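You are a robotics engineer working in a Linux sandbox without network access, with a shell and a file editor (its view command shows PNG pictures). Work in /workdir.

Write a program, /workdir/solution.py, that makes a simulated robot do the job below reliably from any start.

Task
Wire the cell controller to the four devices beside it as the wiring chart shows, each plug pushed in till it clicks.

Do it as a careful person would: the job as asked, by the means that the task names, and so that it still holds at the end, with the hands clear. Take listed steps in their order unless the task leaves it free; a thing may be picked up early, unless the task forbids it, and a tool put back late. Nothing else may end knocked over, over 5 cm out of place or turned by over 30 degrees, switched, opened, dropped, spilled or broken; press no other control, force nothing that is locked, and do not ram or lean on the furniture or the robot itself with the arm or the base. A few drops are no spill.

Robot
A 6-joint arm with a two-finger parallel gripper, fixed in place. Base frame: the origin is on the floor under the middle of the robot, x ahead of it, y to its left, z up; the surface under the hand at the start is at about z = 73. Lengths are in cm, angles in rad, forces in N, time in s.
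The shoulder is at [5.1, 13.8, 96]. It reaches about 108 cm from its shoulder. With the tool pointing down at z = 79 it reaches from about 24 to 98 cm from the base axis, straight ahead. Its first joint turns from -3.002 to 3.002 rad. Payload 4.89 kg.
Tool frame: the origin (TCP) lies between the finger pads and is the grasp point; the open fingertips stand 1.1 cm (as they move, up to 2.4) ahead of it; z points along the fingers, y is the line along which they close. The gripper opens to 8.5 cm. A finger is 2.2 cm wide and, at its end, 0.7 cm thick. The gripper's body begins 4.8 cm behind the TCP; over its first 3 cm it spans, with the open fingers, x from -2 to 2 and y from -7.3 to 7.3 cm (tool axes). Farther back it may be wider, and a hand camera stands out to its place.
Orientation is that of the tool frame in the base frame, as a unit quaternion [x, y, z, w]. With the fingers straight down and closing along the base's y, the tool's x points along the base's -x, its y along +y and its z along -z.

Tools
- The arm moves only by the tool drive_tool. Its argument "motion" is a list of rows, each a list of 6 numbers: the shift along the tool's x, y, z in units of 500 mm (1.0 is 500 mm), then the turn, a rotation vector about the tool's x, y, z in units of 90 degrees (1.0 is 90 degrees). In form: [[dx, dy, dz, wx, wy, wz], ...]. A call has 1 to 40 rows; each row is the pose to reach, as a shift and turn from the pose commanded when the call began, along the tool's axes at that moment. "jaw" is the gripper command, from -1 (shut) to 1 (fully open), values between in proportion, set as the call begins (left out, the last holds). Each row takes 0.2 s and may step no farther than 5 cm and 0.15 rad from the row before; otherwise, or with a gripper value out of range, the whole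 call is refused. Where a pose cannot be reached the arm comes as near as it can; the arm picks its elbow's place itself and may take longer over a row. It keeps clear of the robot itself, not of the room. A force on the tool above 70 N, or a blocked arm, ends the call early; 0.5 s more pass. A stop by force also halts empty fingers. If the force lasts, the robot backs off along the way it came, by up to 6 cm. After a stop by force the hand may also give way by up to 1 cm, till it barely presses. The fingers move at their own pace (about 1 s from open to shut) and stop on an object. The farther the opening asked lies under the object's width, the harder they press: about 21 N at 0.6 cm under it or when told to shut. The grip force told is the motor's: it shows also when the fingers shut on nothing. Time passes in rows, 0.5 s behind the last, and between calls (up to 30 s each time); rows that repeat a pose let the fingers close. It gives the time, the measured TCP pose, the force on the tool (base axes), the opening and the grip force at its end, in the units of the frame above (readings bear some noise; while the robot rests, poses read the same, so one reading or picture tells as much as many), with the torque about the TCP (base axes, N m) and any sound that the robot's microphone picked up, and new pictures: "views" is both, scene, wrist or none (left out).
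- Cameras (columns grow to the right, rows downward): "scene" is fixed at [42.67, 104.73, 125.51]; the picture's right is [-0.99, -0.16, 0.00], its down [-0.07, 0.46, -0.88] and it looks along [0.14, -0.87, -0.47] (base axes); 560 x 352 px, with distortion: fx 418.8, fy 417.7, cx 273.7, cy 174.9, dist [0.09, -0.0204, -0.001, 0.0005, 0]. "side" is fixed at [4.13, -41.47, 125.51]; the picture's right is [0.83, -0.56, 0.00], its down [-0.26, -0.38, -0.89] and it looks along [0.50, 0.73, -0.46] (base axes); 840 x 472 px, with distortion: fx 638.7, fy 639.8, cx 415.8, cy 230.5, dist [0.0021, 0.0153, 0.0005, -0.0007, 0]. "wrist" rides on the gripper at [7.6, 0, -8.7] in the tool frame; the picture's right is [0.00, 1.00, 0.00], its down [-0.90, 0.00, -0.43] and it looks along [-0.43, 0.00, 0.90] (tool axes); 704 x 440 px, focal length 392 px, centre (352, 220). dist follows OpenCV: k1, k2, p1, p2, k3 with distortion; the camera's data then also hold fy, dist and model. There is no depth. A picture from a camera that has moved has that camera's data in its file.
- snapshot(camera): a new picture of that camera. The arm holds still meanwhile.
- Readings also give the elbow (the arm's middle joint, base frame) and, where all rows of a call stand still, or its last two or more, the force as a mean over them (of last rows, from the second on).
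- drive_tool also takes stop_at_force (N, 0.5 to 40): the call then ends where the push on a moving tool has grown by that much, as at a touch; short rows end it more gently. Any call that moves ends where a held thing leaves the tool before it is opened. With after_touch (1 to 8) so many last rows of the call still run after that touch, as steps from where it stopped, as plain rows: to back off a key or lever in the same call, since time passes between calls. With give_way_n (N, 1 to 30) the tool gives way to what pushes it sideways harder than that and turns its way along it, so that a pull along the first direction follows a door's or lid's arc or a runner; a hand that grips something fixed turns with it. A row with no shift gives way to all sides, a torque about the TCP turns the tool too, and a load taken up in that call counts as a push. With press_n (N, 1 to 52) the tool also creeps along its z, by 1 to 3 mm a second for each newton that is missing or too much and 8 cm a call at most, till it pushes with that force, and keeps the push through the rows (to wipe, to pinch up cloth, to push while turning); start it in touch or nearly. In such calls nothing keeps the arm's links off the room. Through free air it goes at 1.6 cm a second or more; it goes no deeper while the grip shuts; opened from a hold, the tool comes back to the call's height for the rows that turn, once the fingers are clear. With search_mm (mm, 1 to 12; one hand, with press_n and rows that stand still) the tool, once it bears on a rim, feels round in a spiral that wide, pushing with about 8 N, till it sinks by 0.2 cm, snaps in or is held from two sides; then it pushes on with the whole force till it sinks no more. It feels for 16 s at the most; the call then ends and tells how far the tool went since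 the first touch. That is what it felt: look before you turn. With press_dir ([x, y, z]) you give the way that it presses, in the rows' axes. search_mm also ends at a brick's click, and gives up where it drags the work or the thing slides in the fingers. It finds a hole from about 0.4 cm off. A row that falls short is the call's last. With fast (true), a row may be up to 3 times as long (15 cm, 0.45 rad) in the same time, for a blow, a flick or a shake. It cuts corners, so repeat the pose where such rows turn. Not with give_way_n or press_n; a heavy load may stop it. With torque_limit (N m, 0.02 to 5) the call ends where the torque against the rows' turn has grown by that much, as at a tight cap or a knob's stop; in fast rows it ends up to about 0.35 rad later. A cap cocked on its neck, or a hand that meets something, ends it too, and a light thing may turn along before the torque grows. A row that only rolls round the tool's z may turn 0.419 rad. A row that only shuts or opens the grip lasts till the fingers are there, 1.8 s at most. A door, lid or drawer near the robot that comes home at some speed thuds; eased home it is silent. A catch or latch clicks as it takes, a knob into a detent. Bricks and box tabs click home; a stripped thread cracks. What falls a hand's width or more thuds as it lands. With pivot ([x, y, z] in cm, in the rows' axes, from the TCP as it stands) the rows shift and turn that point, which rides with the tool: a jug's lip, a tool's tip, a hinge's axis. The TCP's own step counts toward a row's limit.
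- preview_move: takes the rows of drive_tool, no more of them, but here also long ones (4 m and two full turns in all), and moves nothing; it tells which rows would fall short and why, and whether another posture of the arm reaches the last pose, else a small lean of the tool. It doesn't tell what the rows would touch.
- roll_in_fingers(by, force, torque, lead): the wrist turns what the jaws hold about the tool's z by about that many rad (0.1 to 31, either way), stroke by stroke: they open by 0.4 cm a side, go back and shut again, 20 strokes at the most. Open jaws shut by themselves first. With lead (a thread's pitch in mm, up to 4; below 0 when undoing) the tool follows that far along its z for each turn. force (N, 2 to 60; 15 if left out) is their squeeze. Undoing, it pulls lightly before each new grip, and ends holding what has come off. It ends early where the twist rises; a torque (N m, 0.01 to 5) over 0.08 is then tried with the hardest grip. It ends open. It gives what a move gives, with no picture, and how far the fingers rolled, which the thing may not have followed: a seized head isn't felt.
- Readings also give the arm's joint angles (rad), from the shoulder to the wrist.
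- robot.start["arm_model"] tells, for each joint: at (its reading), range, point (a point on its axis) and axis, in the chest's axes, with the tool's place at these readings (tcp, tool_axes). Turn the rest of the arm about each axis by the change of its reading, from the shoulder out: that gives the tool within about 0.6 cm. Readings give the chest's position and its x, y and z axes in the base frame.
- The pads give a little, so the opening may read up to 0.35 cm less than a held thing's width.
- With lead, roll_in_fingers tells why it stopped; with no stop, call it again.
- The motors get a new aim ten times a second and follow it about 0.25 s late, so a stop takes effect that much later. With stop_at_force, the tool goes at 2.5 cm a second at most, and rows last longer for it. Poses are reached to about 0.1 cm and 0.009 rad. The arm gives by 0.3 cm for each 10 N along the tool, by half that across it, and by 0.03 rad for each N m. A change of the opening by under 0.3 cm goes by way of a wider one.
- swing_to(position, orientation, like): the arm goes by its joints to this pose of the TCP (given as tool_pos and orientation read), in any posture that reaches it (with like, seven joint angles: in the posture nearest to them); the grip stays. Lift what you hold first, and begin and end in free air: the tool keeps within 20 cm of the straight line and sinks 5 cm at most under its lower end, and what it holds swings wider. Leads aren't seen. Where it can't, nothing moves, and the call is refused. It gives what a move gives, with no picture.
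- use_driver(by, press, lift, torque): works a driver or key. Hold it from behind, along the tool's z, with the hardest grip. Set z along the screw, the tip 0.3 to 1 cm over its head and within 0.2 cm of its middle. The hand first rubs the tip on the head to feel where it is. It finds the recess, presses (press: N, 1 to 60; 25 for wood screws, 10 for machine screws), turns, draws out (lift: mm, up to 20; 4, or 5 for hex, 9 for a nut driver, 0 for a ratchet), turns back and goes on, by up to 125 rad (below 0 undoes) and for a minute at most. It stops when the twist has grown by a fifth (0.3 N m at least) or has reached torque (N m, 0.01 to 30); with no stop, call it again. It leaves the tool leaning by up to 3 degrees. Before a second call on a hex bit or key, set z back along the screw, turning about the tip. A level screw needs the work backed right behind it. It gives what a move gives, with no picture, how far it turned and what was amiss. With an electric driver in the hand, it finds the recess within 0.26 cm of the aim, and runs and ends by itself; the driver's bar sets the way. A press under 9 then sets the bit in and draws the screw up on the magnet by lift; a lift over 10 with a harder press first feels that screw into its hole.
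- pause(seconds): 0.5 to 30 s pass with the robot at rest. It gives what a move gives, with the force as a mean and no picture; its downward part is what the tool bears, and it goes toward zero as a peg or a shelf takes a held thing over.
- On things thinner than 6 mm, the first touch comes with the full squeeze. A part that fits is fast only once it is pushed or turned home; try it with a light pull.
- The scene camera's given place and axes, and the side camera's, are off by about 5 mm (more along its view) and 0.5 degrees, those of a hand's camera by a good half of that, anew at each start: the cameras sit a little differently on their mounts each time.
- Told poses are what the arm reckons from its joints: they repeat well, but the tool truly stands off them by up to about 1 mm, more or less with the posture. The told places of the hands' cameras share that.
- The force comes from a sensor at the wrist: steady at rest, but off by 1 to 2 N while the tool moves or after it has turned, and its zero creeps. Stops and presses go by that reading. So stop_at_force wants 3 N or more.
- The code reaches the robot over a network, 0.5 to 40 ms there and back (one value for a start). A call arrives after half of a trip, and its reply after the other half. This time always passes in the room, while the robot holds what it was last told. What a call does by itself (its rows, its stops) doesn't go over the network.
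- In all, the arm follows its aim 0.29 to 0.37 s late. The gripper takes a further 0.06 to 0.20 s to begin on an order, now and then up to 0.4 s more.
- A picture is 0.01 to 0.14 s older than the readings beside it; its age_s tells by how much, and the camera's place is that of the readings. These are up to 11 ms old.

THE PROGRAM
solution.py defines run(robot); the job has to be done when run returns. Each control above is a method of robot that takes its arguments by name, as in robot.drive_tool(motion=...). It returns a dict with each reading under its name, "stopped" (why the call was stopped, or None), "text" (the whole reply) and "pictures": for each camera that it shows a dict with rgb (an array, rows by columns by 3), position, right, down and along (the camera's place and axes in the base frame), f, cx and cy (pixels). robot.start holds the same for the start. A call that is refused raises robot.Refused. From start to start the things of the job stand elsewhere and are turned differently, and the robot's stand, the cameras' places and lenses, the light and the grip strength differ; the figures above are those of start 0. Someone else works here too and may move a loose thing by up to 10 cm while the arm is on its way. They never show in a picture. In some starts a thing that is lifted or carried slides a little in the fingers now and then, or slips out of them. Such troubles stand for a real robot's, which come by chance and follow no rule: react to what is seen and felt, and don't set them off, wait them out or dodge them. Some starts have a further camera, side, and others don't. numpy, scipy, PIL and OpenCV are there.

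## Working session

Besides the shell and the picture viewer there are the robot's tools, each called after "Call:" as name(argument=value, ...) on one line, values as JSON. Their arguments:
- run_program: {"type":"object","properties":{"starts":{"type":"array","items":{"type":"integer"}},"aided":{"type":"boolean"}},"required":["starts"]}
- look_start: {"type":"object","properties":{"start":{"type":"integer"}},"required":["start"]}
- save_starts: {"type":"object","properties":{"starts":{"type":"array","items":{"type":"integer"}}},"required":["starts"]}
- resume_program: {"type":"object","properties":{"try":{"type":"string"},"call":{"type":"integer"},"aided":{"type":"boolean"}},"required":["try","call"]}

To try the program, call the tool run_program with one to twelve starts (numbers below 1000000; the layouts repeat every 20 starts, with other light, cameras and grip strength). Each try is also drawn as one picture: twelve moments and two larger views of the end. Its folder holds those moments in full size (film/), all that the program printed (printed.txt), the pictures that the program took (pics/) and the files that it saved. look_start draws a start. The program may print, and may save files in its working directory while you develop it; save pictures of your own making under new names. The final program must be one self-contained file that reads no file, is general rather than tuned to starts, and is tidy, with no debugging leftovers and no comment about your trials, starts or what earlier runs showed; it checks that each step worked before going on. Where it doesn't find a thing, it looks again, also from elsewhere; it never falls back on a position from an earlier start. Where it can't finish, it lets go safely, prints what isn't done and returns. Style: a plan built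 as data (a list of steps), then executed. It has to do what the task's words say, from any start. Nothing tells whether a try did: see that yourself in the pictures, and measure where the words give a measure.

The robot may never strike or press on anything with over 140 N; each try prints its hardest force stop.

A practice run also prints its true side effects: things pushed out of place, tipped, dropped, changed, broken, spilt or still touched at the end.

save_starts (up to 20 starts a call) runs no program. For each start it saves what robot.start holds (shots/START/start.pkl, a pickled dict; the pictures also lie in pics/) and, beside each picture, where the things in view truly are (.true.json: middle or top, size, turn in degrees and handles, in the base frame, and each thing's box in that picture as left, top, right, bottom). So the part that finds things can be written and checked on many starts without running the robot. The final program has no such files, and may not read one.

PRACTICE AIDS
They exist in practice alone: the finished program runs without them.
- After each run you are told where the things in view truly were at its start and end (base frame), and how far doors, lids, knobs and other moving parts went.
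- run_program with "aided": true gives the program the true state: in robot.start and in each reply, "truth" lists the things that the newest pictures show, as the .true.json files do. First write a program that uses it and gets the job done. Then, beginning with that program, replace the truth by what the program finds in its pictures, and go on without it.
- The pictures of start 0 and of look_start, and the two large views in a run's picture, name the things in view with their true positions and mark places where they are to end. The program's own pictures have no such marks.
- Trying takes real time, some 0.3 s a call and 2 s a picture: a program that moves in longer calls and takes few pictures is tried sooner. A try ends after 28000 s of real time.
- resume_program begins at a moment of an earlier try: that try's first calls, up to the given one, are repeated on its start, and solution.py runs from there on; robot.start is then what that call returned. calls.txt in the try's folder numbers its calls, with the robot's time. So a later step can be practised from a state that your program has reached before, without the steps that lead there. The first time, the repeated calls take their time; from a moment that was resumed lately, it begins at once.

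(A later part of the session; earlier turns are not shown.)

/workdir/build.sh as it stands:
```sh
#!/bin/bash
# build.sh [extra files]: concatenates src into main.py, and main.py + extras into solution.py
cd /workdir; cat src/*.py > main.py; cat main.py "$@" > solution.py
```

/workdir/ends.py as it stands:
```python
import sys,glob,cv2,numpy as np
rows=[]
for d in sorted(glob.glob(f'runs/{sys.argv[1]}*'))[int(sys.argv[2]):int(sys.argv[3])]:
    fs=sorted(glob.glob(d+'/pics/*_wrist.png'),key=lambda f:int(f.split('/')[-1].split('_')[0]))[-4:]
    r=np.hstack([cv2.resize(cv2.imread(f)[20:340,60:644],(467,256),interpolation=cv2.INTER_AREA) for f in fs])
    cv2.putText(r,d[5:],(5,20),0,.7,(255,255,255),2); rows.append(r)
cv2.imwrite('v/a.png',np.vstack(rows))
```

View /workdir/v/a.png

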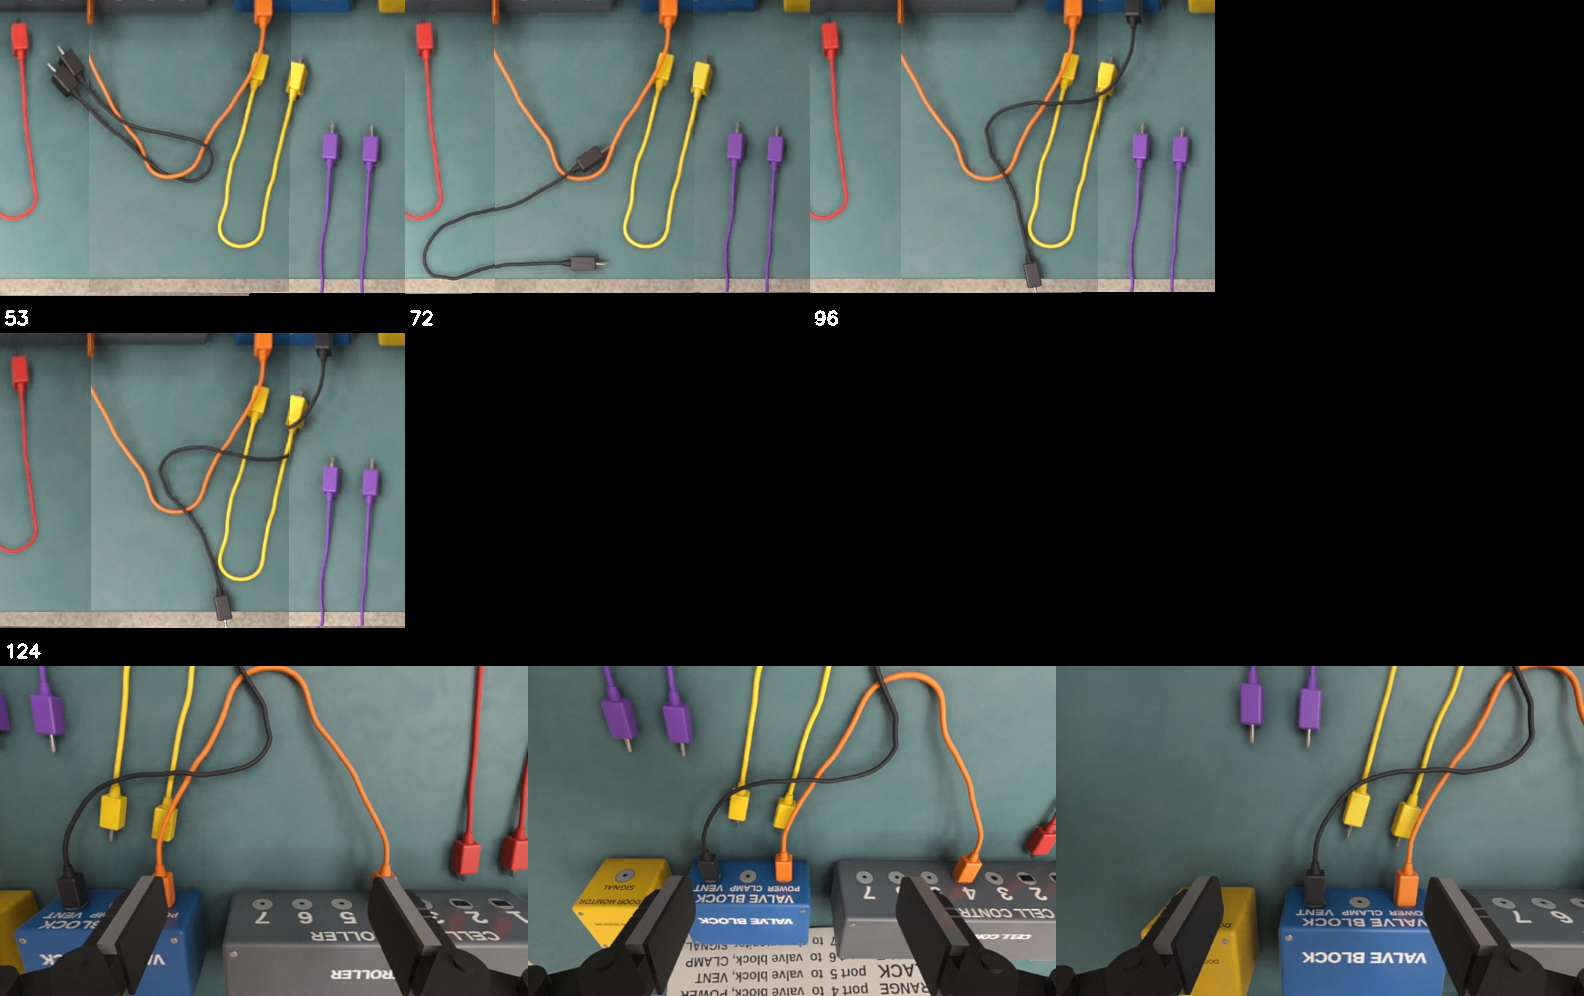

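```bash
cd /workdir; ./build.sh; python lint.py; awk 'length>120' solution.py; python -c "import solution"; cp solution.py final_v9.py; wc -l solution.py; grep -n -i -E "open\(|import (os|json|time|pickle)|truth|debug|trial|start ?[0-9]|earlier|todo" solution.py; grep -n "#" solution.py | grep -v -- "----" | cut -c1-150
```

```text
blank-line issues []
1869 solution.py
484:        trial = unpack(x)
485:        return np.array([view.project(trial.socket(h, n)) - pixel for view, h, n, pixel in sightings]).reshape(-1, 2)
676:    def outside(trial, view, pixels):
677:        return np.minimum(*(edge_distance(view, trial.world(s), pixels) for s in (body, relief)))
679:    def evidence(trial, band):
681:            scale = view.focal[0] / view.depth(trial.centre)
682:            if not view.inside(trial.centre, -scale):
685:            pixels = np.mgrid[-span:span, -span:span].reshape(2, -1).T + view.project(trial.centre).astype(int)
688:            distance = outside(trial, view, pixels) / scale
689:            metal = (edge_distance(view, trial.world(tip), pixels) < 0.12 * scale) & (plug.lead == "black")
690:            cable = edge_distance(view, trial.world(rod(-2.2, 0.35, -3.5, 0.6)), pixels) < 0
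695:        trial = moved(x)
696:        return np.concatenate([(0.5 - 0.5 * np.tanh((outside(trial, view, pixels) - x[-1]) / (softness * scale)) - lit)
1232:            layers = buried[lead] + sum(covers[earlier, lead] for earlier in order[:k])
19:# The wiring chart: lead, controller port, device, socket of that device.
30:# The housings from left to right: width, depth, height, socket pitch, sockets from left to right.
39:TABLE_Z = 73.0          # first guess; the sockets give the real height
42:HOLE = {"data": (0.63, 0.43), "power": (0.31, 0.31), "signal": (0.21, 0.21)}   # half sizes
44:BODY = np.array([1.4, 0.8, 0.7])        # half sizes of a plug's body
45:RELIEF = 0.9                            # length of the strain relief behind it
46:LEAD_LENGTH = 42.5                      # between the middles of a lead's plugs
168:FOLDED = 17.0   # the least distance from the shoulder to the end of the forearm
169:DRIFT = 6.0     # of the force sensor, for each rad that the hand turns
180:        self.asked = WIDE_OPEN      # the opening that the fingers were last told
321:    offsets: dict       # housing -> y of its middle
499:# log(red / green) and log(blue / green), less the table's, from sheen to shade.
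603:    doubtful = grow((labels < UNKNOWN) & ~black, 2) | (rgb[..., 1] > level)     # colour fringes, metal
610:    labels[(labels == TABLE) & grow(black, 11) & (shade < np.log(0.6))] = UNKNOWN   # black sides mirror the table
613:    labels[grow(top == 0, 5) & (labels == LEADS.index("black"))] = UNKNOWN          # the floor
628:    match: float = 0.0      # how well its outline fits the pictures, up to 1
713:AREA = (-38, -56), (1, 48)                      # where loose leads may lie, in the row frame
714:LYING = (0.5, 0.5, 0.0, 0.0, 0.0, 0.3)          # doubts: flat on the table,
715:PROPPED = (0.5, 0.5, 0.3, 0.3, 0.2, 0.3)        # or resting on a lead
944:TILT = deg(14)      # lets the knuckles pass the housings when a plug is pushed home
951:    use: str            # "wire" the plug, "shift" it to a better place, "pull" it out by its cable, "lift" the lead
952:    tip: np.ndarray     # between the fingertips
958:    draw: np.ndarray = field(default_factory=lambda: np.zeros(3))   # the level move that frees the held plug
1171:TABLE_EDGE = -30.0      # the table's near edge in the row frame
1172:EDGE_MARGIN = 2.5       # fingers that reach down for a cable keep this far from it
1177:    action: str             # a method of Job
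1313:CARRY_HEIGHT = 6.0      # of a held plug, over the seated ones
1314:MOST_STEPS = 24         # for one lead
1321:        self.seated = set()         # sockets with their plug in
1322:        self.loose = {}             # socket -> the loose plug that is to go there
1323:        self.overview = []          # the views that those plugs were found in
1324:        self.table = None           # the TableMap of the last look
1325:        self.clasps = set(itertools.permutations(LEADS, 2))     # leads that have touched at every look
1326:        self.burden = {}            # lead -> how surely each other one is in its way
1327:        self.held = None            # the plug in the fingers, in the tool frame
1328:        self.spot = None            # where that plug can be laid down
1329:        self.pinned = False         # whether a cable lies across that plug's own
1330:        self.checked = False        # whether the seated plugs were seen since the last move
1331:        self.searched = None        # the lead that was searched for since the last look
1332:        self.freed = None           # the lead that was last laid down anew
1333:        self.steps, self.setbacks, self.lifts = Counter(), Counter(), Counter()     # for each lead
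1520:        if grip.use == "wire":      # it would be laid down on coming back from the socket, and pushing it back kinks it
```

Call:
run_program(starts=[282,283,284,286,289,292,297,298,299,315,308,314])

```text
start 282: the program ran to its end; ended at 1040 s after 388 calls; force stops 0; side effects: none; picture: runs/034_start282/film.png
truly, at the start (base frame, cm): blue lead middle [49.8, 38.2, 73.3]; blue plug middle [61.5, 38.4, 73.7], turned -100.0 degrees; blue plug middle [60.7, 34.0, 73.7], turned -100.0 degrees; green lead middle [48.7, 51.0, 73.3]; green plug middle [60.0, 48.1, 73.7], turned -115.0 degrees; green plug middle [58.1, 44.1, 73.7], turned -115.0 degrees; red lead middle [55.1, 28.6, 73.3]; red plug middle [66.5, 30.4, 73.7], turned -92.0 degrees; red plug middle [66.3, 26.0, 73.7], turned -92.0 degrees; orange lead middle [52.3, 12.5, 73.4]; orange plug middle [62.3, 8.3, 73.7], turned -127.0 degrees; orange plug middle [61.3, 4.6, 73.7], turned -122.0 degrees; black lead middle [56.5, 17.3, 73.4]; black plug middle [68.3, 17.4, 73.7], turned -97.0 degrees; black plug middle [67.2, 13.2, 73.7], turned -100.0 degrees; purple lead middle [49.5, -11.1, 73.3]
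truly, at the end (base frame, cm): blue lead middle [60.5, 37.4, 74.7]; blue plug middle [70.3, 49.0, 75.8], turned -90.0 degrees; blue plug middle [70.3, 25.7, 75.8], turned -90.0 degrees; green lead middle [59.2, 28.4, 74.4]; green plug middle [70.3, 34.8, 75.8], turned -90.0 degrees; green plug middle [70.3, 22.3, 75.8], turned -90.0 degrees; red lead middle [60.0, 29.3, 74.4]; red plug middle [70.1, 39.2, 75.8], turned -90.0 degrees; red plug middle [70.1, 18.9, 75.8], turned -90.0 degrees; orange lead middle [59.9, 5.8, 74.4]; orange plug middle [70.1, 15.5, 75.8], turned -90.0 degrees; orange plug middle [70.1, -3.2, 75.8], turned -90.0 degrees; black lead middle [60.9, 0.7, 74.7]; black plug middle [70.3, 12.1, 75.8], turned -91.0 degrees; black plug middle [70.3, -10.8, 75.8], turned -90.0 degrees; purple lead middle [59.4, 1.4, 74.7]

start 283: the program ran to its end; ended at 1006 s after 380 calls; force stops 0; side effects: none; picture: runs/034_start283/film.png
truly, at the start (base frame, cm): blue lead middle [49.8, 44.5, 73.3]; blue plug middle [58.3, 52.5, 73.7], turned -57.0 degrees; blue plug middle [60.7, 48.8, 73.7], turned -57.0 degrees; green lead middle [50.0, 64.7, 73.3]; green plug middle [61.6, 63.4, 73.7], turned -107.0 degrees; green plug middle [60.3, 59.2, 73.7], turned -107.0 degrees; red lead middle [51.1, 36.6, 73.3]; red plug middle [61.4, 41.6, 73.7], turned -75.0 degrees; red plug middle [62.5, 37.4, 73.7], turned -75.0 degrees; orange lead middle [49.7, 24.1, 73.3]; orange plug middle [61.0, 23.6, 73.7], turned -101.0 degrees; orange plug middle [60.5, 20.0, 73.7], turned -100.0 degrees; black lead middle [48.5, 30.4, 73.4]; black plug middle [60.2, 32.7, 73.7], turned -84.0 degrees; black plug middle [59.6, 28.9, 73.7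], turned -85.0 degrees; purple lead middle [40.9, 0.5, 73.3]
truly, at the end (base frame, cm): blue lead middle [55.6, 51.9, 75.2]; blue plug middle [65.3, 64.0, 75.8], turned -90.0 degrees; blue plug middle [65.3, 40.7, 75.8], turned -90.0 degrees; green lead middle [54.2, 43.6, 74.4]; green plug middle [65.3, 49.8, 75.8], turned -90.0 degrees; green plug middle [65.3, 37.3, 75.8], turned -90.0 degrees; red lead middle [55.1, 44.1, 74.3]; red plug middle [65.1, 54.2, 75.8], turned -90.0 degrees; red plug middle [65.1, 33.9, 75.8], turned -90.0 degrees; orange lead middle [54.8, 20.9, 74.6]; orange plug middle [65.1, 30.5, 75.8], turned -89.0 degrees; orange plug middle [65.1, 11.8, 75.8], turned -90.0 degrees; black lead middle [55.6, 15.6, 74.4]; black plug middle [65.3, 27.1, 75.8], turned -90.0 degrees; black plug middle [65.3, 4.2, 75.8], turned -90.0 degrees; purple lead middle [54.4, 15.4, 74.9]

start 284: the program ran to its end; ended at 1089 s after 407 calls; force stops 0; side effects: none; picture: runs/034_start284/film.png
truly, at the start (base frame, cm): blue lead middle [50.1, 52.2, 73.4]; blue plug middle [61.6, 53.4, 73.7], turned -96.0 degrees; blue plug middle [61.2, 49.0, 73.7], turned -96.0 degrees; green lead middle [42.7, 46.9, 73.2]; green plug middle [53.9, 50.2, 73.7], turned -84.0 degrees; green plug middle [54.3, 45.8, 73.7], turned -84.0 degrees; red lead middle [51.2, 42.7, 73.3]; red plug middle [62.8, 45.0, 73.7], turned -99.0 degrees; red plug middle [62.1, 40.7, 73.7], turned -99.0 degrees; orange lead middle [54.3, 19.0, 73.3]; orange plug middle [64.4, 23.9, 73.7], turned -74.0 degrees; orange plug middle [66.0, 19.7, 73.7], turned -76.0 degrees; black lead middle [53.7, 26.6, 73.3]; black plug middle [63.3, 33.2, 73.7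], turned -67.0 degrees; black plug middle [65.1, 29.1, 73.7], turned -67.0 degrees; purple lead middle [50.5, -4.3, 73.3]
truly, at the end (base frame, cm): blue lead middle [60.4, 52.2, 74.4]; blue plug middle [70.3, 64.0, 75.8], turned -90.0 degrees; blue plug middle [70.3, 40.7, 75.8], turned -90.0 degrees; green lead middle [59.3, 43.2, 74.1]; green plug middle [70.2, 49.8, 75.7], turned -90.0 degrees; green plug middle [70.3, 37.3, 75.8], turned -90.0 degrees; red lead middle [60.1, 43.5, 74.6]; red plug middle [70.1, 54.2, 75.8], turned -90.0 degrees; red plug middle [70.1, 33.9, 75.8], turned -90.0 degrees; orange lead middle [59.8, 21.0, 74.4]; orange plug middle [70.1, 30.5, 75.8], turned -90.0 degrees; orange plug middle [70.1, 11.8, 75.8], turned -90.0 degrees; black lead middle [60.6, 15.6, 74.4]; black plug middle [70.3, 27.1, 75.8], turned -90.0 degrees; black plug middle [70.3, 4.2, 75.8], turned -90.0 degrees; purple lead middle [59.7, 16.4, 74.6]

start 286: the program ran to its end; ended at 1106 s after 416 calls; force stops 0; side effects: none; picture: runs/034_start286/film.png
truly, at the start (base frame, cm): blue lead middle [40.1, 50.9, 73.3]; blue plug middle [51.6, 50.6, 73.7], turned -101.0 degrees; blue plug middle [51.1, 46.4, 73.7], turned -103.0 degrees; green lead middle [48.3, 56.9, 73.3]; green plug middle [58.0, 63.3, 73.7], turned -67.0 degrees; green plug middle [59.7, 59.3, 73.7], turned -68.0 degrees; red lead middle [47.9, 40.0, 73.3]; red plug middle [59.4, 40.9, 73.7], turned -97.0 degrees; red plug middle [58.9, 36.5, 73.7], turned -97.0 degrees; orange lead middle [52.2, 18.6, 73.3]; orange plug middle [61.3, 22.7, 73.7], turned -54.0 degrees; orange plug middle [63.9, 19.2, 73.7], turned -54.0 degrees; black lead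 middle [48.3, 28.9, 73.3]; black plug middle [59.6, 31.8, 73.7], turned -87.0 degrees; black plug middle [59.8, 27.4, 73.7], turned -87.0 degrees; purple lead middle [46.7, -3.5, 73.3]
truly, at the end (base frame, cm): blue lead middle [55.6, 52.3, 74.4]; blue plug middle [65.3, 64.0, 75.8], turned -89.0 degrees; blue plug middle [65.3, 40.7, 75.8], turned -90.0 degrees; green lead middle [54.2, 43.9, 74.6]; green plug middle [65.3, 49.8, 75.8], turned -90.0 degrees; green plug middle [65.3, 37.3, 75.8], turned -90.0 degrees; red lead middle [55.0, 44.0, 74.3]; red plug middle [65.1, 54.2, 75.8], turned -90.0 degrees; red plug middle [65.1, 33.9, 75.8], turned -90.0 degrees; orange lead middle [55.1, 22.3, 74.2]; orange plug middle [65.1, 30.5, 75.8], turned -89.0 degrees; orange plug middle [65.1, 11.8, 75.8], turned -90.0 degrees; black lead middle [55.5, 15.9, 74.5]; black plug middle [65.3, 27.1, 75.8], turned -90.0 degrees; black plug middle [65.3, 4.2, 75.8], turned -90.0 degrees; purple lead middle [54.6, 15.8, 75.2]
there is more than the black plug between the fingers

start 289: the program ran to its end; ended at 1032 s after 391 calls; force stops 0; side effects: none; picture: runs/034_start289/film.png
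truly, at the start (base frame, cm): blue lead middle [36.8, 39.3, 73.3]; blue plug middle [45.8, 46.7, 73.7], turned -62.0 degrees; blue plug middle [47.9, 42.8, 73.7], turned -62.0 degrees; green lead middle [40.6, 53.3, 73.3]; green plug middle [50.6, 59.2, 73.7], turned -70.0 degrees; green plug middle [52.1, 55.1, 73.7], turned -70.0 degrees; red lead middle [43.8, 35.2, 73.4]; red plug middle [55.0, 38.0, 73.7], turned -82.0 degrees; red plug middle [55.1, 34.2, 73.7], turned -84.0 degrees; orange lead middle [37.8, 22.0, 73.3]; orange plug middle [49.1, 19.8, 73.7], turned -112.0 degrees; orange plug middle [47.4, 15.7, 73.7], turned -112.0 degrees; black lead middle [45.9, 27.3, 73.3]; black plug middle [57.4, 25.6, 73.7], turned -106.0 degrees; black plug middle [56.1, 21.4, 73.7], turned -110.0 degrees; purple lead middle [40.9, -1.4, 73.4]
truly, at the end (base frame, cm): blue lead middle [50.6, 47.3, 74.6]; blue plug middle [60.3, 59.0, 75.8], turned -90.0 degrees; blue plug middle [60.3, 35.7, 75.8], turned -90.0 degrees; green lead middle [49.2, 38.5, 74.4]; green plug middle [60.3, 44.8, 75.8], turned -90.0 degrees; green plug middle [60.3, 32.3, 75.8], turned -90.0 degrees; red lead middle [50.0, 39.0, 74.3]; red plug middle [60.1, 49.2, 75.8], turned -90.0 degrees; red plug middle [60.1, 28.9, 75.8], turned -90.0 degrees; orange lead middle [49.8, 15.9, 74.4]; orange plug middle [60.1, 25.5, 75.8], turned -90.0 degrees; orange plug middle [60.1, 6.8, 75.8], turned -90.0 degrees; black lead middle [50.5, 10.5, 74.7]; black plug middle [60.3, 22.1, 75.8], turned -90.0 degrees; black plug middle [60.3, -0.8, 75.8], turned -91.0 degrees; purple lead middle [49.5, 10.5, 74.4]
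the fingers met something at the purple lead

start 292: the program ran to its end; ended at 1046 s after 381 calls; force stops 0; side effects: none; picture: runs/034_start292/film.png
truly, at the start (base frame, cm): blue lead middle [56.9, 41.0, 73.3]; blue plug middle [68.5, 41.9, 73.7], turned -96.0 degrees; blue plug middle [68.0, 37.6, 73.7], turned -96.0 degrees; green lead middle [63.0, 51.7, 73.3]; green plug middle [74.0, 55.2, 73.7], turned -83.0 degrees; green plug middle [74.6, 50.9, 73.7], turned -83.0 degrees; red lead middle [59.7, 27.6, 73.3]; red plug middle [70.7, 31.2, 73.7], turned -83.0 degrees; red plug middle [71.2, 26.8, 73.7], turned -83.0 degrees; orange lead middle [57.9, 19.8, 73.3]; orange plug middle [69.4, 20.3, 73.7], turned -98.0 degrees; orange plug middle [68.8, 16.0, 73.7], turned -98.0 degrees; black lead middle [65.2, 11.2, 73.3]; black plug middle [76.3, 14.8, 73.7], turned -83.0 degrees; black plug middle [76.8, 10.4, 73.7], turned -83.0 degrees; purple lead middle [67.3, -3.4, 73.3]
truly, at the end (base frame, cm): blue lead middle [70.5, 43.0, 74.7]; blue plug middle [80.3, 54.0, 75.8], turned -90.0 degrees; blue plug middle [80.3, 30.7, 75.8], turned -90.0 degrees; green lead middle [69.2, 33.8, 74.4]; green plug middle [80.3, 39.8, 75.8], turned -90.0 degrees; green plug middle [80.3, 27.3, 75.8], turned -90.0 degrees; red lead middle [70.0, 34.1, 74.3]; red plug middle [80.1, 44.2, 75.8], turned -90.0 degrees; red plug middle [80.1, 23.9, 75.8], turned -90.0 degrees; orange lead middle [69.8, 11.1, 74.4]; orange plug middle [80.1, 20.5, 75.8], turned -90.0 degrees; orange plug middle [80.1, 1.8, 75.8], turned -90.0 degrees; black lead middle [70.6, 5.5, 74.5]; black plug middle [80.3, 17.1, 75.8], turned -90.0 degrees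; black plug middle [80.3, -5.8, 75.8], turned -90.0 degrees; purple lead middle [69.4, 5.5, 74.7]

start 297: the program ran to its end; ended at 1038 s after 381 calls; force stops 0; side effects: none; picture: runs/034_start297/film.png
truly, at the start (base frame, cm): blue lead middle [48.8, 53.7, 73.3]; blue plug middle [60.3, 55.8, 73.7], turned -91.0 degrees; blue plug middle [60.2, 51.4, 73.7], turned -91.0 degrees; green lead middle [44.4, 70.0, 73.3]; green plug middle [55.9, 67.9, 73.7], turned -111.0 degrees; green plug middle [54.3, 63.8, 73.7], turned -111.0 degrees; red lead middle [45.2, 44.3, 73.3]; red plug middle [56.2, 47.6, 73.7], turned -84.0 degrees; red plug middle [56.6, 43.2, 73.7], turned -84.0 degrees; orange lead middle [47.4, 19.0, 73.3]; orange plug middle [55.9, 26.7, 73.7], turned -59.0 degrees; orange plug middle [58.2, 23.0, 73.7], turned -59.0 degrees; black lead middle [51.5, 33.1, 73.3]; black plug middle [62.8, 36.2, 73.7], turned -86.0 degrees; black plug middle [63.1, 31.8, 73.7], turned -86.0 degrees; purple lead middle [41.0, 8.3, 73.3]
truly, at the end (base frame, cm): blue lead middle [55.5, 57.0, 75.1]; blue plug middle [65.3, 69.0, 75.8], turned -90.0 degrees; blue plug middle [65.3, 45.7, 75.8], turned -90.0 degrees; green lead middle [54.2, 48.7, 74.4]; green plug middle [65.3, 54.8, 75.8], turned -90.0 degrees; green plug middle [65.3, 42.3, 75.8], turned -90.0 degrees; red lead middle [55.1, 49.1, 74.3]; red plug middle [65.1, 59.2, 75.8], turned -89.0 degrees; red plug middle [65.1, 38.9, 75.8], turned -90.0 degrees; orange lead middle [54.9, 26.0, 74.2]; orange plug middle [65.1, 35.5, 75.8], turned -90.0 degrees; orange plug middle [65.1, 16.8, 75.8], turned -90.0 degrees; black lead middle [55.6, 20.7, 74.4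]; black plug middle [65.3, 32.1, 75.8], turned -90.0 degrees; black plug middle [65.3, 9.2, 75.8], turned -90.0 degrees; purple lead middle [54.4, 20.5, 74.8]

start 298: the program ran to its end; ended at 1013 s after 385 calls; force stops 0; side effects: none; picture: runs/034_start298/film.png
truly, at the start (base frame, cm): blue lead middle [56.0, 51.6, 73.3]; blue plug middle [67.7, 51.1, 73.7], turned -103.0 degrees; blue plug middle [66.7, 46.8, 73.7], turned -103.0 degrees; green lead middle [65.1, 58.4, 73.3]; green plug middle [74.9, 64.6, 73.7], turned -68.0 degrees; green plug middle [76.5, 60.5, 73.7], turned -68.0 degrees; red lead middle [58.3, 39.2, 73.3]; red plug middle [69.7, 40.2, 73.7], turned -96.0 degrees; red plug middle [69.3, 35.8, 73.7], turned -96.0 degrees; orange lead middle [65.1, 19.0, 73.4]; orange plug middle [75.4, 24.4, 73.7], turned -74.0 degrees; orange plug middle [76.4, 20.1, 73.7], turned -75.0 degrees; black lead middle [65.6, 29.8, 73.3]; black plug middle [76.9, 32.5, 73.7], turned -88.0 degrees; black plug middle [77.1, 28.1, 73.7], turned -88.0 degrees; purple lead middle [63.2, -1.2, 73.3]
truly, at the end (base frame, cm): blue lead middle [70.6, 52.4, 74.4]; blue plug middle [80.3, 64.0, 75.8], turned -90.0 degrees; blue plug middle [80.3, 40.7, 75.8], turned -90.0 degrees; green lead middle [69.2, 43.9, 74.5]; green plug middle [80.3, 49.8, 75.8], turned -90.0 degrees; green plug middle [80.3, 37.3, 75.8], turned -90.0 degrees; red lead middle [70.0, 44.1, 74.4]; red plug middle [80.1, 54.2, 75.8], turned -89.0 degrees; red plug middle [80.1, 33.9, 75.8], turned -90.0 degrees; orange lead middle [69.8, 21.1, 74.4]; orange plug middle [80.1, 30.5, 75.8], turned -90.0 degrees; orange plug middle [80.1, 11.8, 75.8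], turned -91.0 degrees; black lead middle [70.5, 15.7, 74.9]; black plug middle [80.3, 27.1, 75.8], turned -90.0 degrees; black plug middle [80.3, 4.2, 75.8], turned -90.0 degrees; purple lead middle [69.5, 15.9, 74.3]

start 299: the program ran to its end; ended at 1041 s after 384 calls; force stops 0; side effects: none; picture: runs/034_start299/film.png
truly, at the start (base frame, cm): blue lead middle [77.8, 0.2, 73.3]; blue plug middle [88.0, -5.3, 73.7], turned -128.0 degrees; blue plug middle [85.4, -8.9, 73.7], turned -133.0 degrees; green lead middle [83.8, 7.2, 73.3]; green plug middle [93.6, 1.0, 73.7], turned -134.0 degrees; green plug middle [90.5, -2.2, 73.7], turned -134.0 degrees; red lead middle [70.4, -2.1, 73.4]; red plug middle [76.6, -12.0, 73.7], turned -156.0 degrees; red plug middle [72.6, -13.2, 73.7], turned -164.0 degrees; orange lead middle [52.5, -22.1, 73.3]; orange plug middle [63.1, -26.7, 73.7], turned -124.0 degrees; orange plug middle [60.6, -30.3, 73.7], turned -124.0 degrees; black lead middle [64.4, -15.6, 73.3]; black plug middle [75.1, -20.5, 73.7], turned -125.0 degrees; black plug middle [72.5, -24.1, 73.7], turned -125.0 degrees; purple lead middle [46.2, -33.3, 73.3]
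truly, at the end (base frame, cm): blue lead middle [83.4, -2.2, 74.4]; blue plug middle [98.5, -0.9, 75.8], turned -135.0 degrees; blue plug middle [82.0, -17.3, 75.8], turned -135.0 degrees; green lead middle [76.4, -7.4, 74.5]; green plug middle [88.5, -10.9, 75.8], turned -135.0 degrees; green plug middle [79.6, -19.8, 75.8], turned -135.0 degrees; red lead middle [77.2, -7.7, 74.4]; red plug middle [91.4, -7.7, 75.8], turned -135.0 degrees; red plug middle [77.1, -22.0, 75.8], turned -135.0 degrees; orange lead middle [60.8, -23.8, 74.3]; orange plug middle [74.7, -24.5, 75.8], turned -135.0 degrees; orange plug middle [61.5, -37.7, 75.8], turned -135.0 degrees; black lead middle [57.1, -28.4, 74.9]; black plug middle [72.5, -27.0, 75.8], turned -135.0 degrees; black plug middle [56.3, -43.2, 75.8], turned -135.0 degrees; purple lead middle [55.9, -28.8, 74.4]

start 315: the program ran to its end; ended at 1189 s after 446 calls; force stops 0; side effects: none; picture: runs/034_start315/film.png
truly, at the start (base frame, cm): blue lead middle [42.6, 46.1, 73.4]; blue plug middle [55.3, 47.4, 73.7], turned -87.0 degrees; blue plug middle [52.5, 43.4, 73.7], turned -85.0 degrees; green lead middle [42.4, 50.9, 73.4]; green plug middle [50.5, 59.3, 73.7], turned -55.0 degrees; green plug middle [53.1, 55.7, 73.7], turned -55.0 degrees; red lead middle [47.9, 38.0, 73.3]; red plug middle [59.3, 36.5, 73.7], turned -109.0 degrees; red plug middle [57.9, 32.3, 73.7], turned -109.0 degrees; orange lead middle [39.3, 20.8, 73.4]; orange plug middle [50.7, 18.8, 73.7], turned -111.0 degrees; orange plug middle [49.0, 14.5, 73.7], turned -111.0 degrees; black lead middle [46.0, 21.6, 73.9]; black plug middle [56.7, 25.9, 73.7], turned -78.0 degrees; black plug middle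 [57.6, 21.6, 73.7], turned -78.0 degrees; purple lead middle [34.6, -2.9, 73.3]
truly, at the end (base frame, cm): blue lead middle [50.6, 47.4, 74.5]; blue plug middle [60.3, 59.0, 75.8], turned -90.0 degrees; blue plug middle [60.3, 35.7, 75.8], turned -90.0 degrees; green lead middle [49.2, 38.3, 74.5]; green plug middle [60.3, 44.8, 75.8], turned -90.0 degrees; green plug middle [60.3, 32.3, 75.8], turned -90.0 degrees; red lead middle [50.0, 39.0, 74.2]; red plug middle [60.1, 49.2, 75.8], turned -90.0 degrees; red plug middle [60.1, 28.9, 75.8], turned -90.0 degrees; orange lead middle [49.9, 16.7, 74.5]; orange plug middle [60.1, 25.5, 75.8], turned -90.0 degrees; orange plug middle [60.1, 6.8, 75.8], turned -90.0 degrees; black lead middle [50.5, 10.6, 74.7]; black plug middle [60.3, 22.1, 75.8], turned -89.0 degrees; black plug middle [60.3, -0.8, 75.8], turned -90.0 degrees; purple lead middle [49.5, 11.5, 74.5]
the green plug did not click into shaker driver DATA

start 308: the program ran to its end; ended at 987 s after 377 calls; force stops 0; side effects: none; picture: runs/034_start308/film.png
truly, at the start (base frame, cm): blue lead middle [41.5, 34.7, 73.3]; blue plug middle [52.9, 37.3, 73.7], turned -88.0 degrees; blue plug middle [53.1, 32.9, 73.7], turned -88.0 degrees; green lead middle [48.1, 45.0, 73.3]; green plug middle [59.7, 45.2, 73.7], turned -100.0 degrees; green plug middle [59.0, 40.9, 73.7], turned -100.0 degrees; red lead middle [45.4, 24.4, 73.6]; red plug middle [56.5, 27.9, 73.7], turned -83.0 degrees; red plug middle [56.7, 22.7, 73.7], turned -87.0 degrees; orange lead middle [48.2, 4.8, 73.3]; orange plug middle [59.6, 6.2, 73.7], turned -94.0 degrees; orange plug middle [59.3, 1.8, 73.7], turned -94.0 degrees; black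 lead middle [48.3, 21.7, 73.4]; black plug middle [59.3, 18.0, 73.7], turned -120.0 degrees; black plug middle [57.2, 14.1, 73.7], turned -117.0 degrees; purple lead middle [42.6, -11.6, 73.3]
truly, at the end (base frame, cm): blue lead middle [55.5, 37.3, 74.5]; blue plug middle [65.3, 49.0, 75.8], turned -90.0 degrees; blue plug middle [65.3, 25.7, 75.8], turned -90.0 degrees; green lead middle [54.2, 28.5, 74.5]; green plug middle [65.3, 34.8, 75.8], turned -90.0 degrees; green plug middle [65.3, 22.3, 75.8], turned -90.0 degrees; red lead middle [55.0, 29.2, 74.5]; red plug middle [65.1, 39.2, 75.8], turned -90.0 degrees; red plug middle [65.1, 18.9, 75.8], turned -91.0 degrees; orange lead middle [54.8, 6.1, 74.3]; orange plug middle [65.1, 15.5, 75.8], turned -90.0 degrees; orange plug middle [65.1, -3.2, 75.8], turned -90.0 degrees; black lead middle [55.6, 0.7, 74.4]; black plug middle [65.3, 12.1, 75.8], turned -90.0 degrees; black plug middle [65.3, -10.8, 75.8], turned -90.0 degrees; purple lead middle [54.4, 0.9, 74.5]

start 314: the program ran to its end; ended at 1426 s after 531 calls; force stops 0; side effects: none; picture: runs/034_start314/film.png
truly, at the start (base frame, cm): blue lead middle [49.1, 42.6, 73.3]; blue plug middle [60.0, 46.9, 73.7], turned -79.0 degrees; blue plug middle [60.8, 42.5, 73.7], turned -79.0 degrees; green lead middle [47.4, 59.1, 73.3]; green plug middle [58.9, 57.6, 73.7], turned -108.0 degrees; green plug middle [57.6, 53.5, 73.7], turned -108.0 degrees; red lead middle [56.7, 34.6, 73.3]; red plug middle [67.7, 37.8, 73.7], turned -85.0 degrees; red plug middle [68.1, 33.4, 73.7], turned -85.0 degrees; orange lead middle [54.1, 20.7, 73.4]; orange plug middle [65.1, 17.2, 73.7], turned -119.0 degrees; orange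 plug middle [62.9, 13.3, 73.7], turned -118.0 degrees; black lead middle [52.2, 22.9, 73.5]; black plug middle [62.4, 28.6, 73.7], turned -73.0 degrees; black plug middle [63.9, 24.4, 73.7], turned -71.0 degrees; purple lead middle [44.7, -2.6, 73.3]
truly, at the end (base frame, cm): blue lead middle [60.5, 47.1, 74.6]; blue plug middle [70.3, 59.0, 75.8], turned -90.0 degrees; blue plug middle [70.3, 35.7, 75.8], turned -90.0 degrees; green lead middle [59.2, 38.5, 74.4]; green plug middle [70.3, 44.8, 75.8], turned -90.0 degrees; green plug middle [70.3, 32.3, 75.8], turned -90.0 degrees; red lead middle [60.1, 39.0, 74.3]; red plug middle [70.1, 49.2, 75.8], turned -90.0 degrees; red plug middle [70.1, 28.9, 75.8], turned -90.0 degrees; orange lead middle [59.8, 16.1, 74.5]; orange plug middle [70.1, 25.5, 75.8], turned -89.0 degrees; orange plug middle [70.1, 6.8, 75.8], turned -90.0 degrees; black lead middle [60.6, 11.2, 74.8]; black plug middle [70.3, -0.8, 75.8], turned 90.0 degrees; black plug middle [70.3, 22.1, 75.8], turned 90.0 degrees; purple lead middle [59.4, 10.8, 74.7]
the fingers shut to 0.00 cm at the black lead
```

```bash
cd /workdir; python ends.py 034 0 12; cat runs/034_*/printed.txt; grep -l -i -E "thud|pop|crack" runs/034_*/*.txt; ls runs/034_start284; head -5 runs/034_start284/calls.txt
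```

```text
there is more than the black plug between the fingers
the fingers met something at the purple lead
the fingers shut to 0.00 cm at the black lead
the green plug did not click into shaker driver DATA
calls.txt
film
film.png
pics
printed.txt
solution.py
1 2.4 s drive_tool
2 6.0 s drive_tool
3 8.2 s drive_tool
4 10.6 s drive_tool
5 12.5 s drive_tool
```

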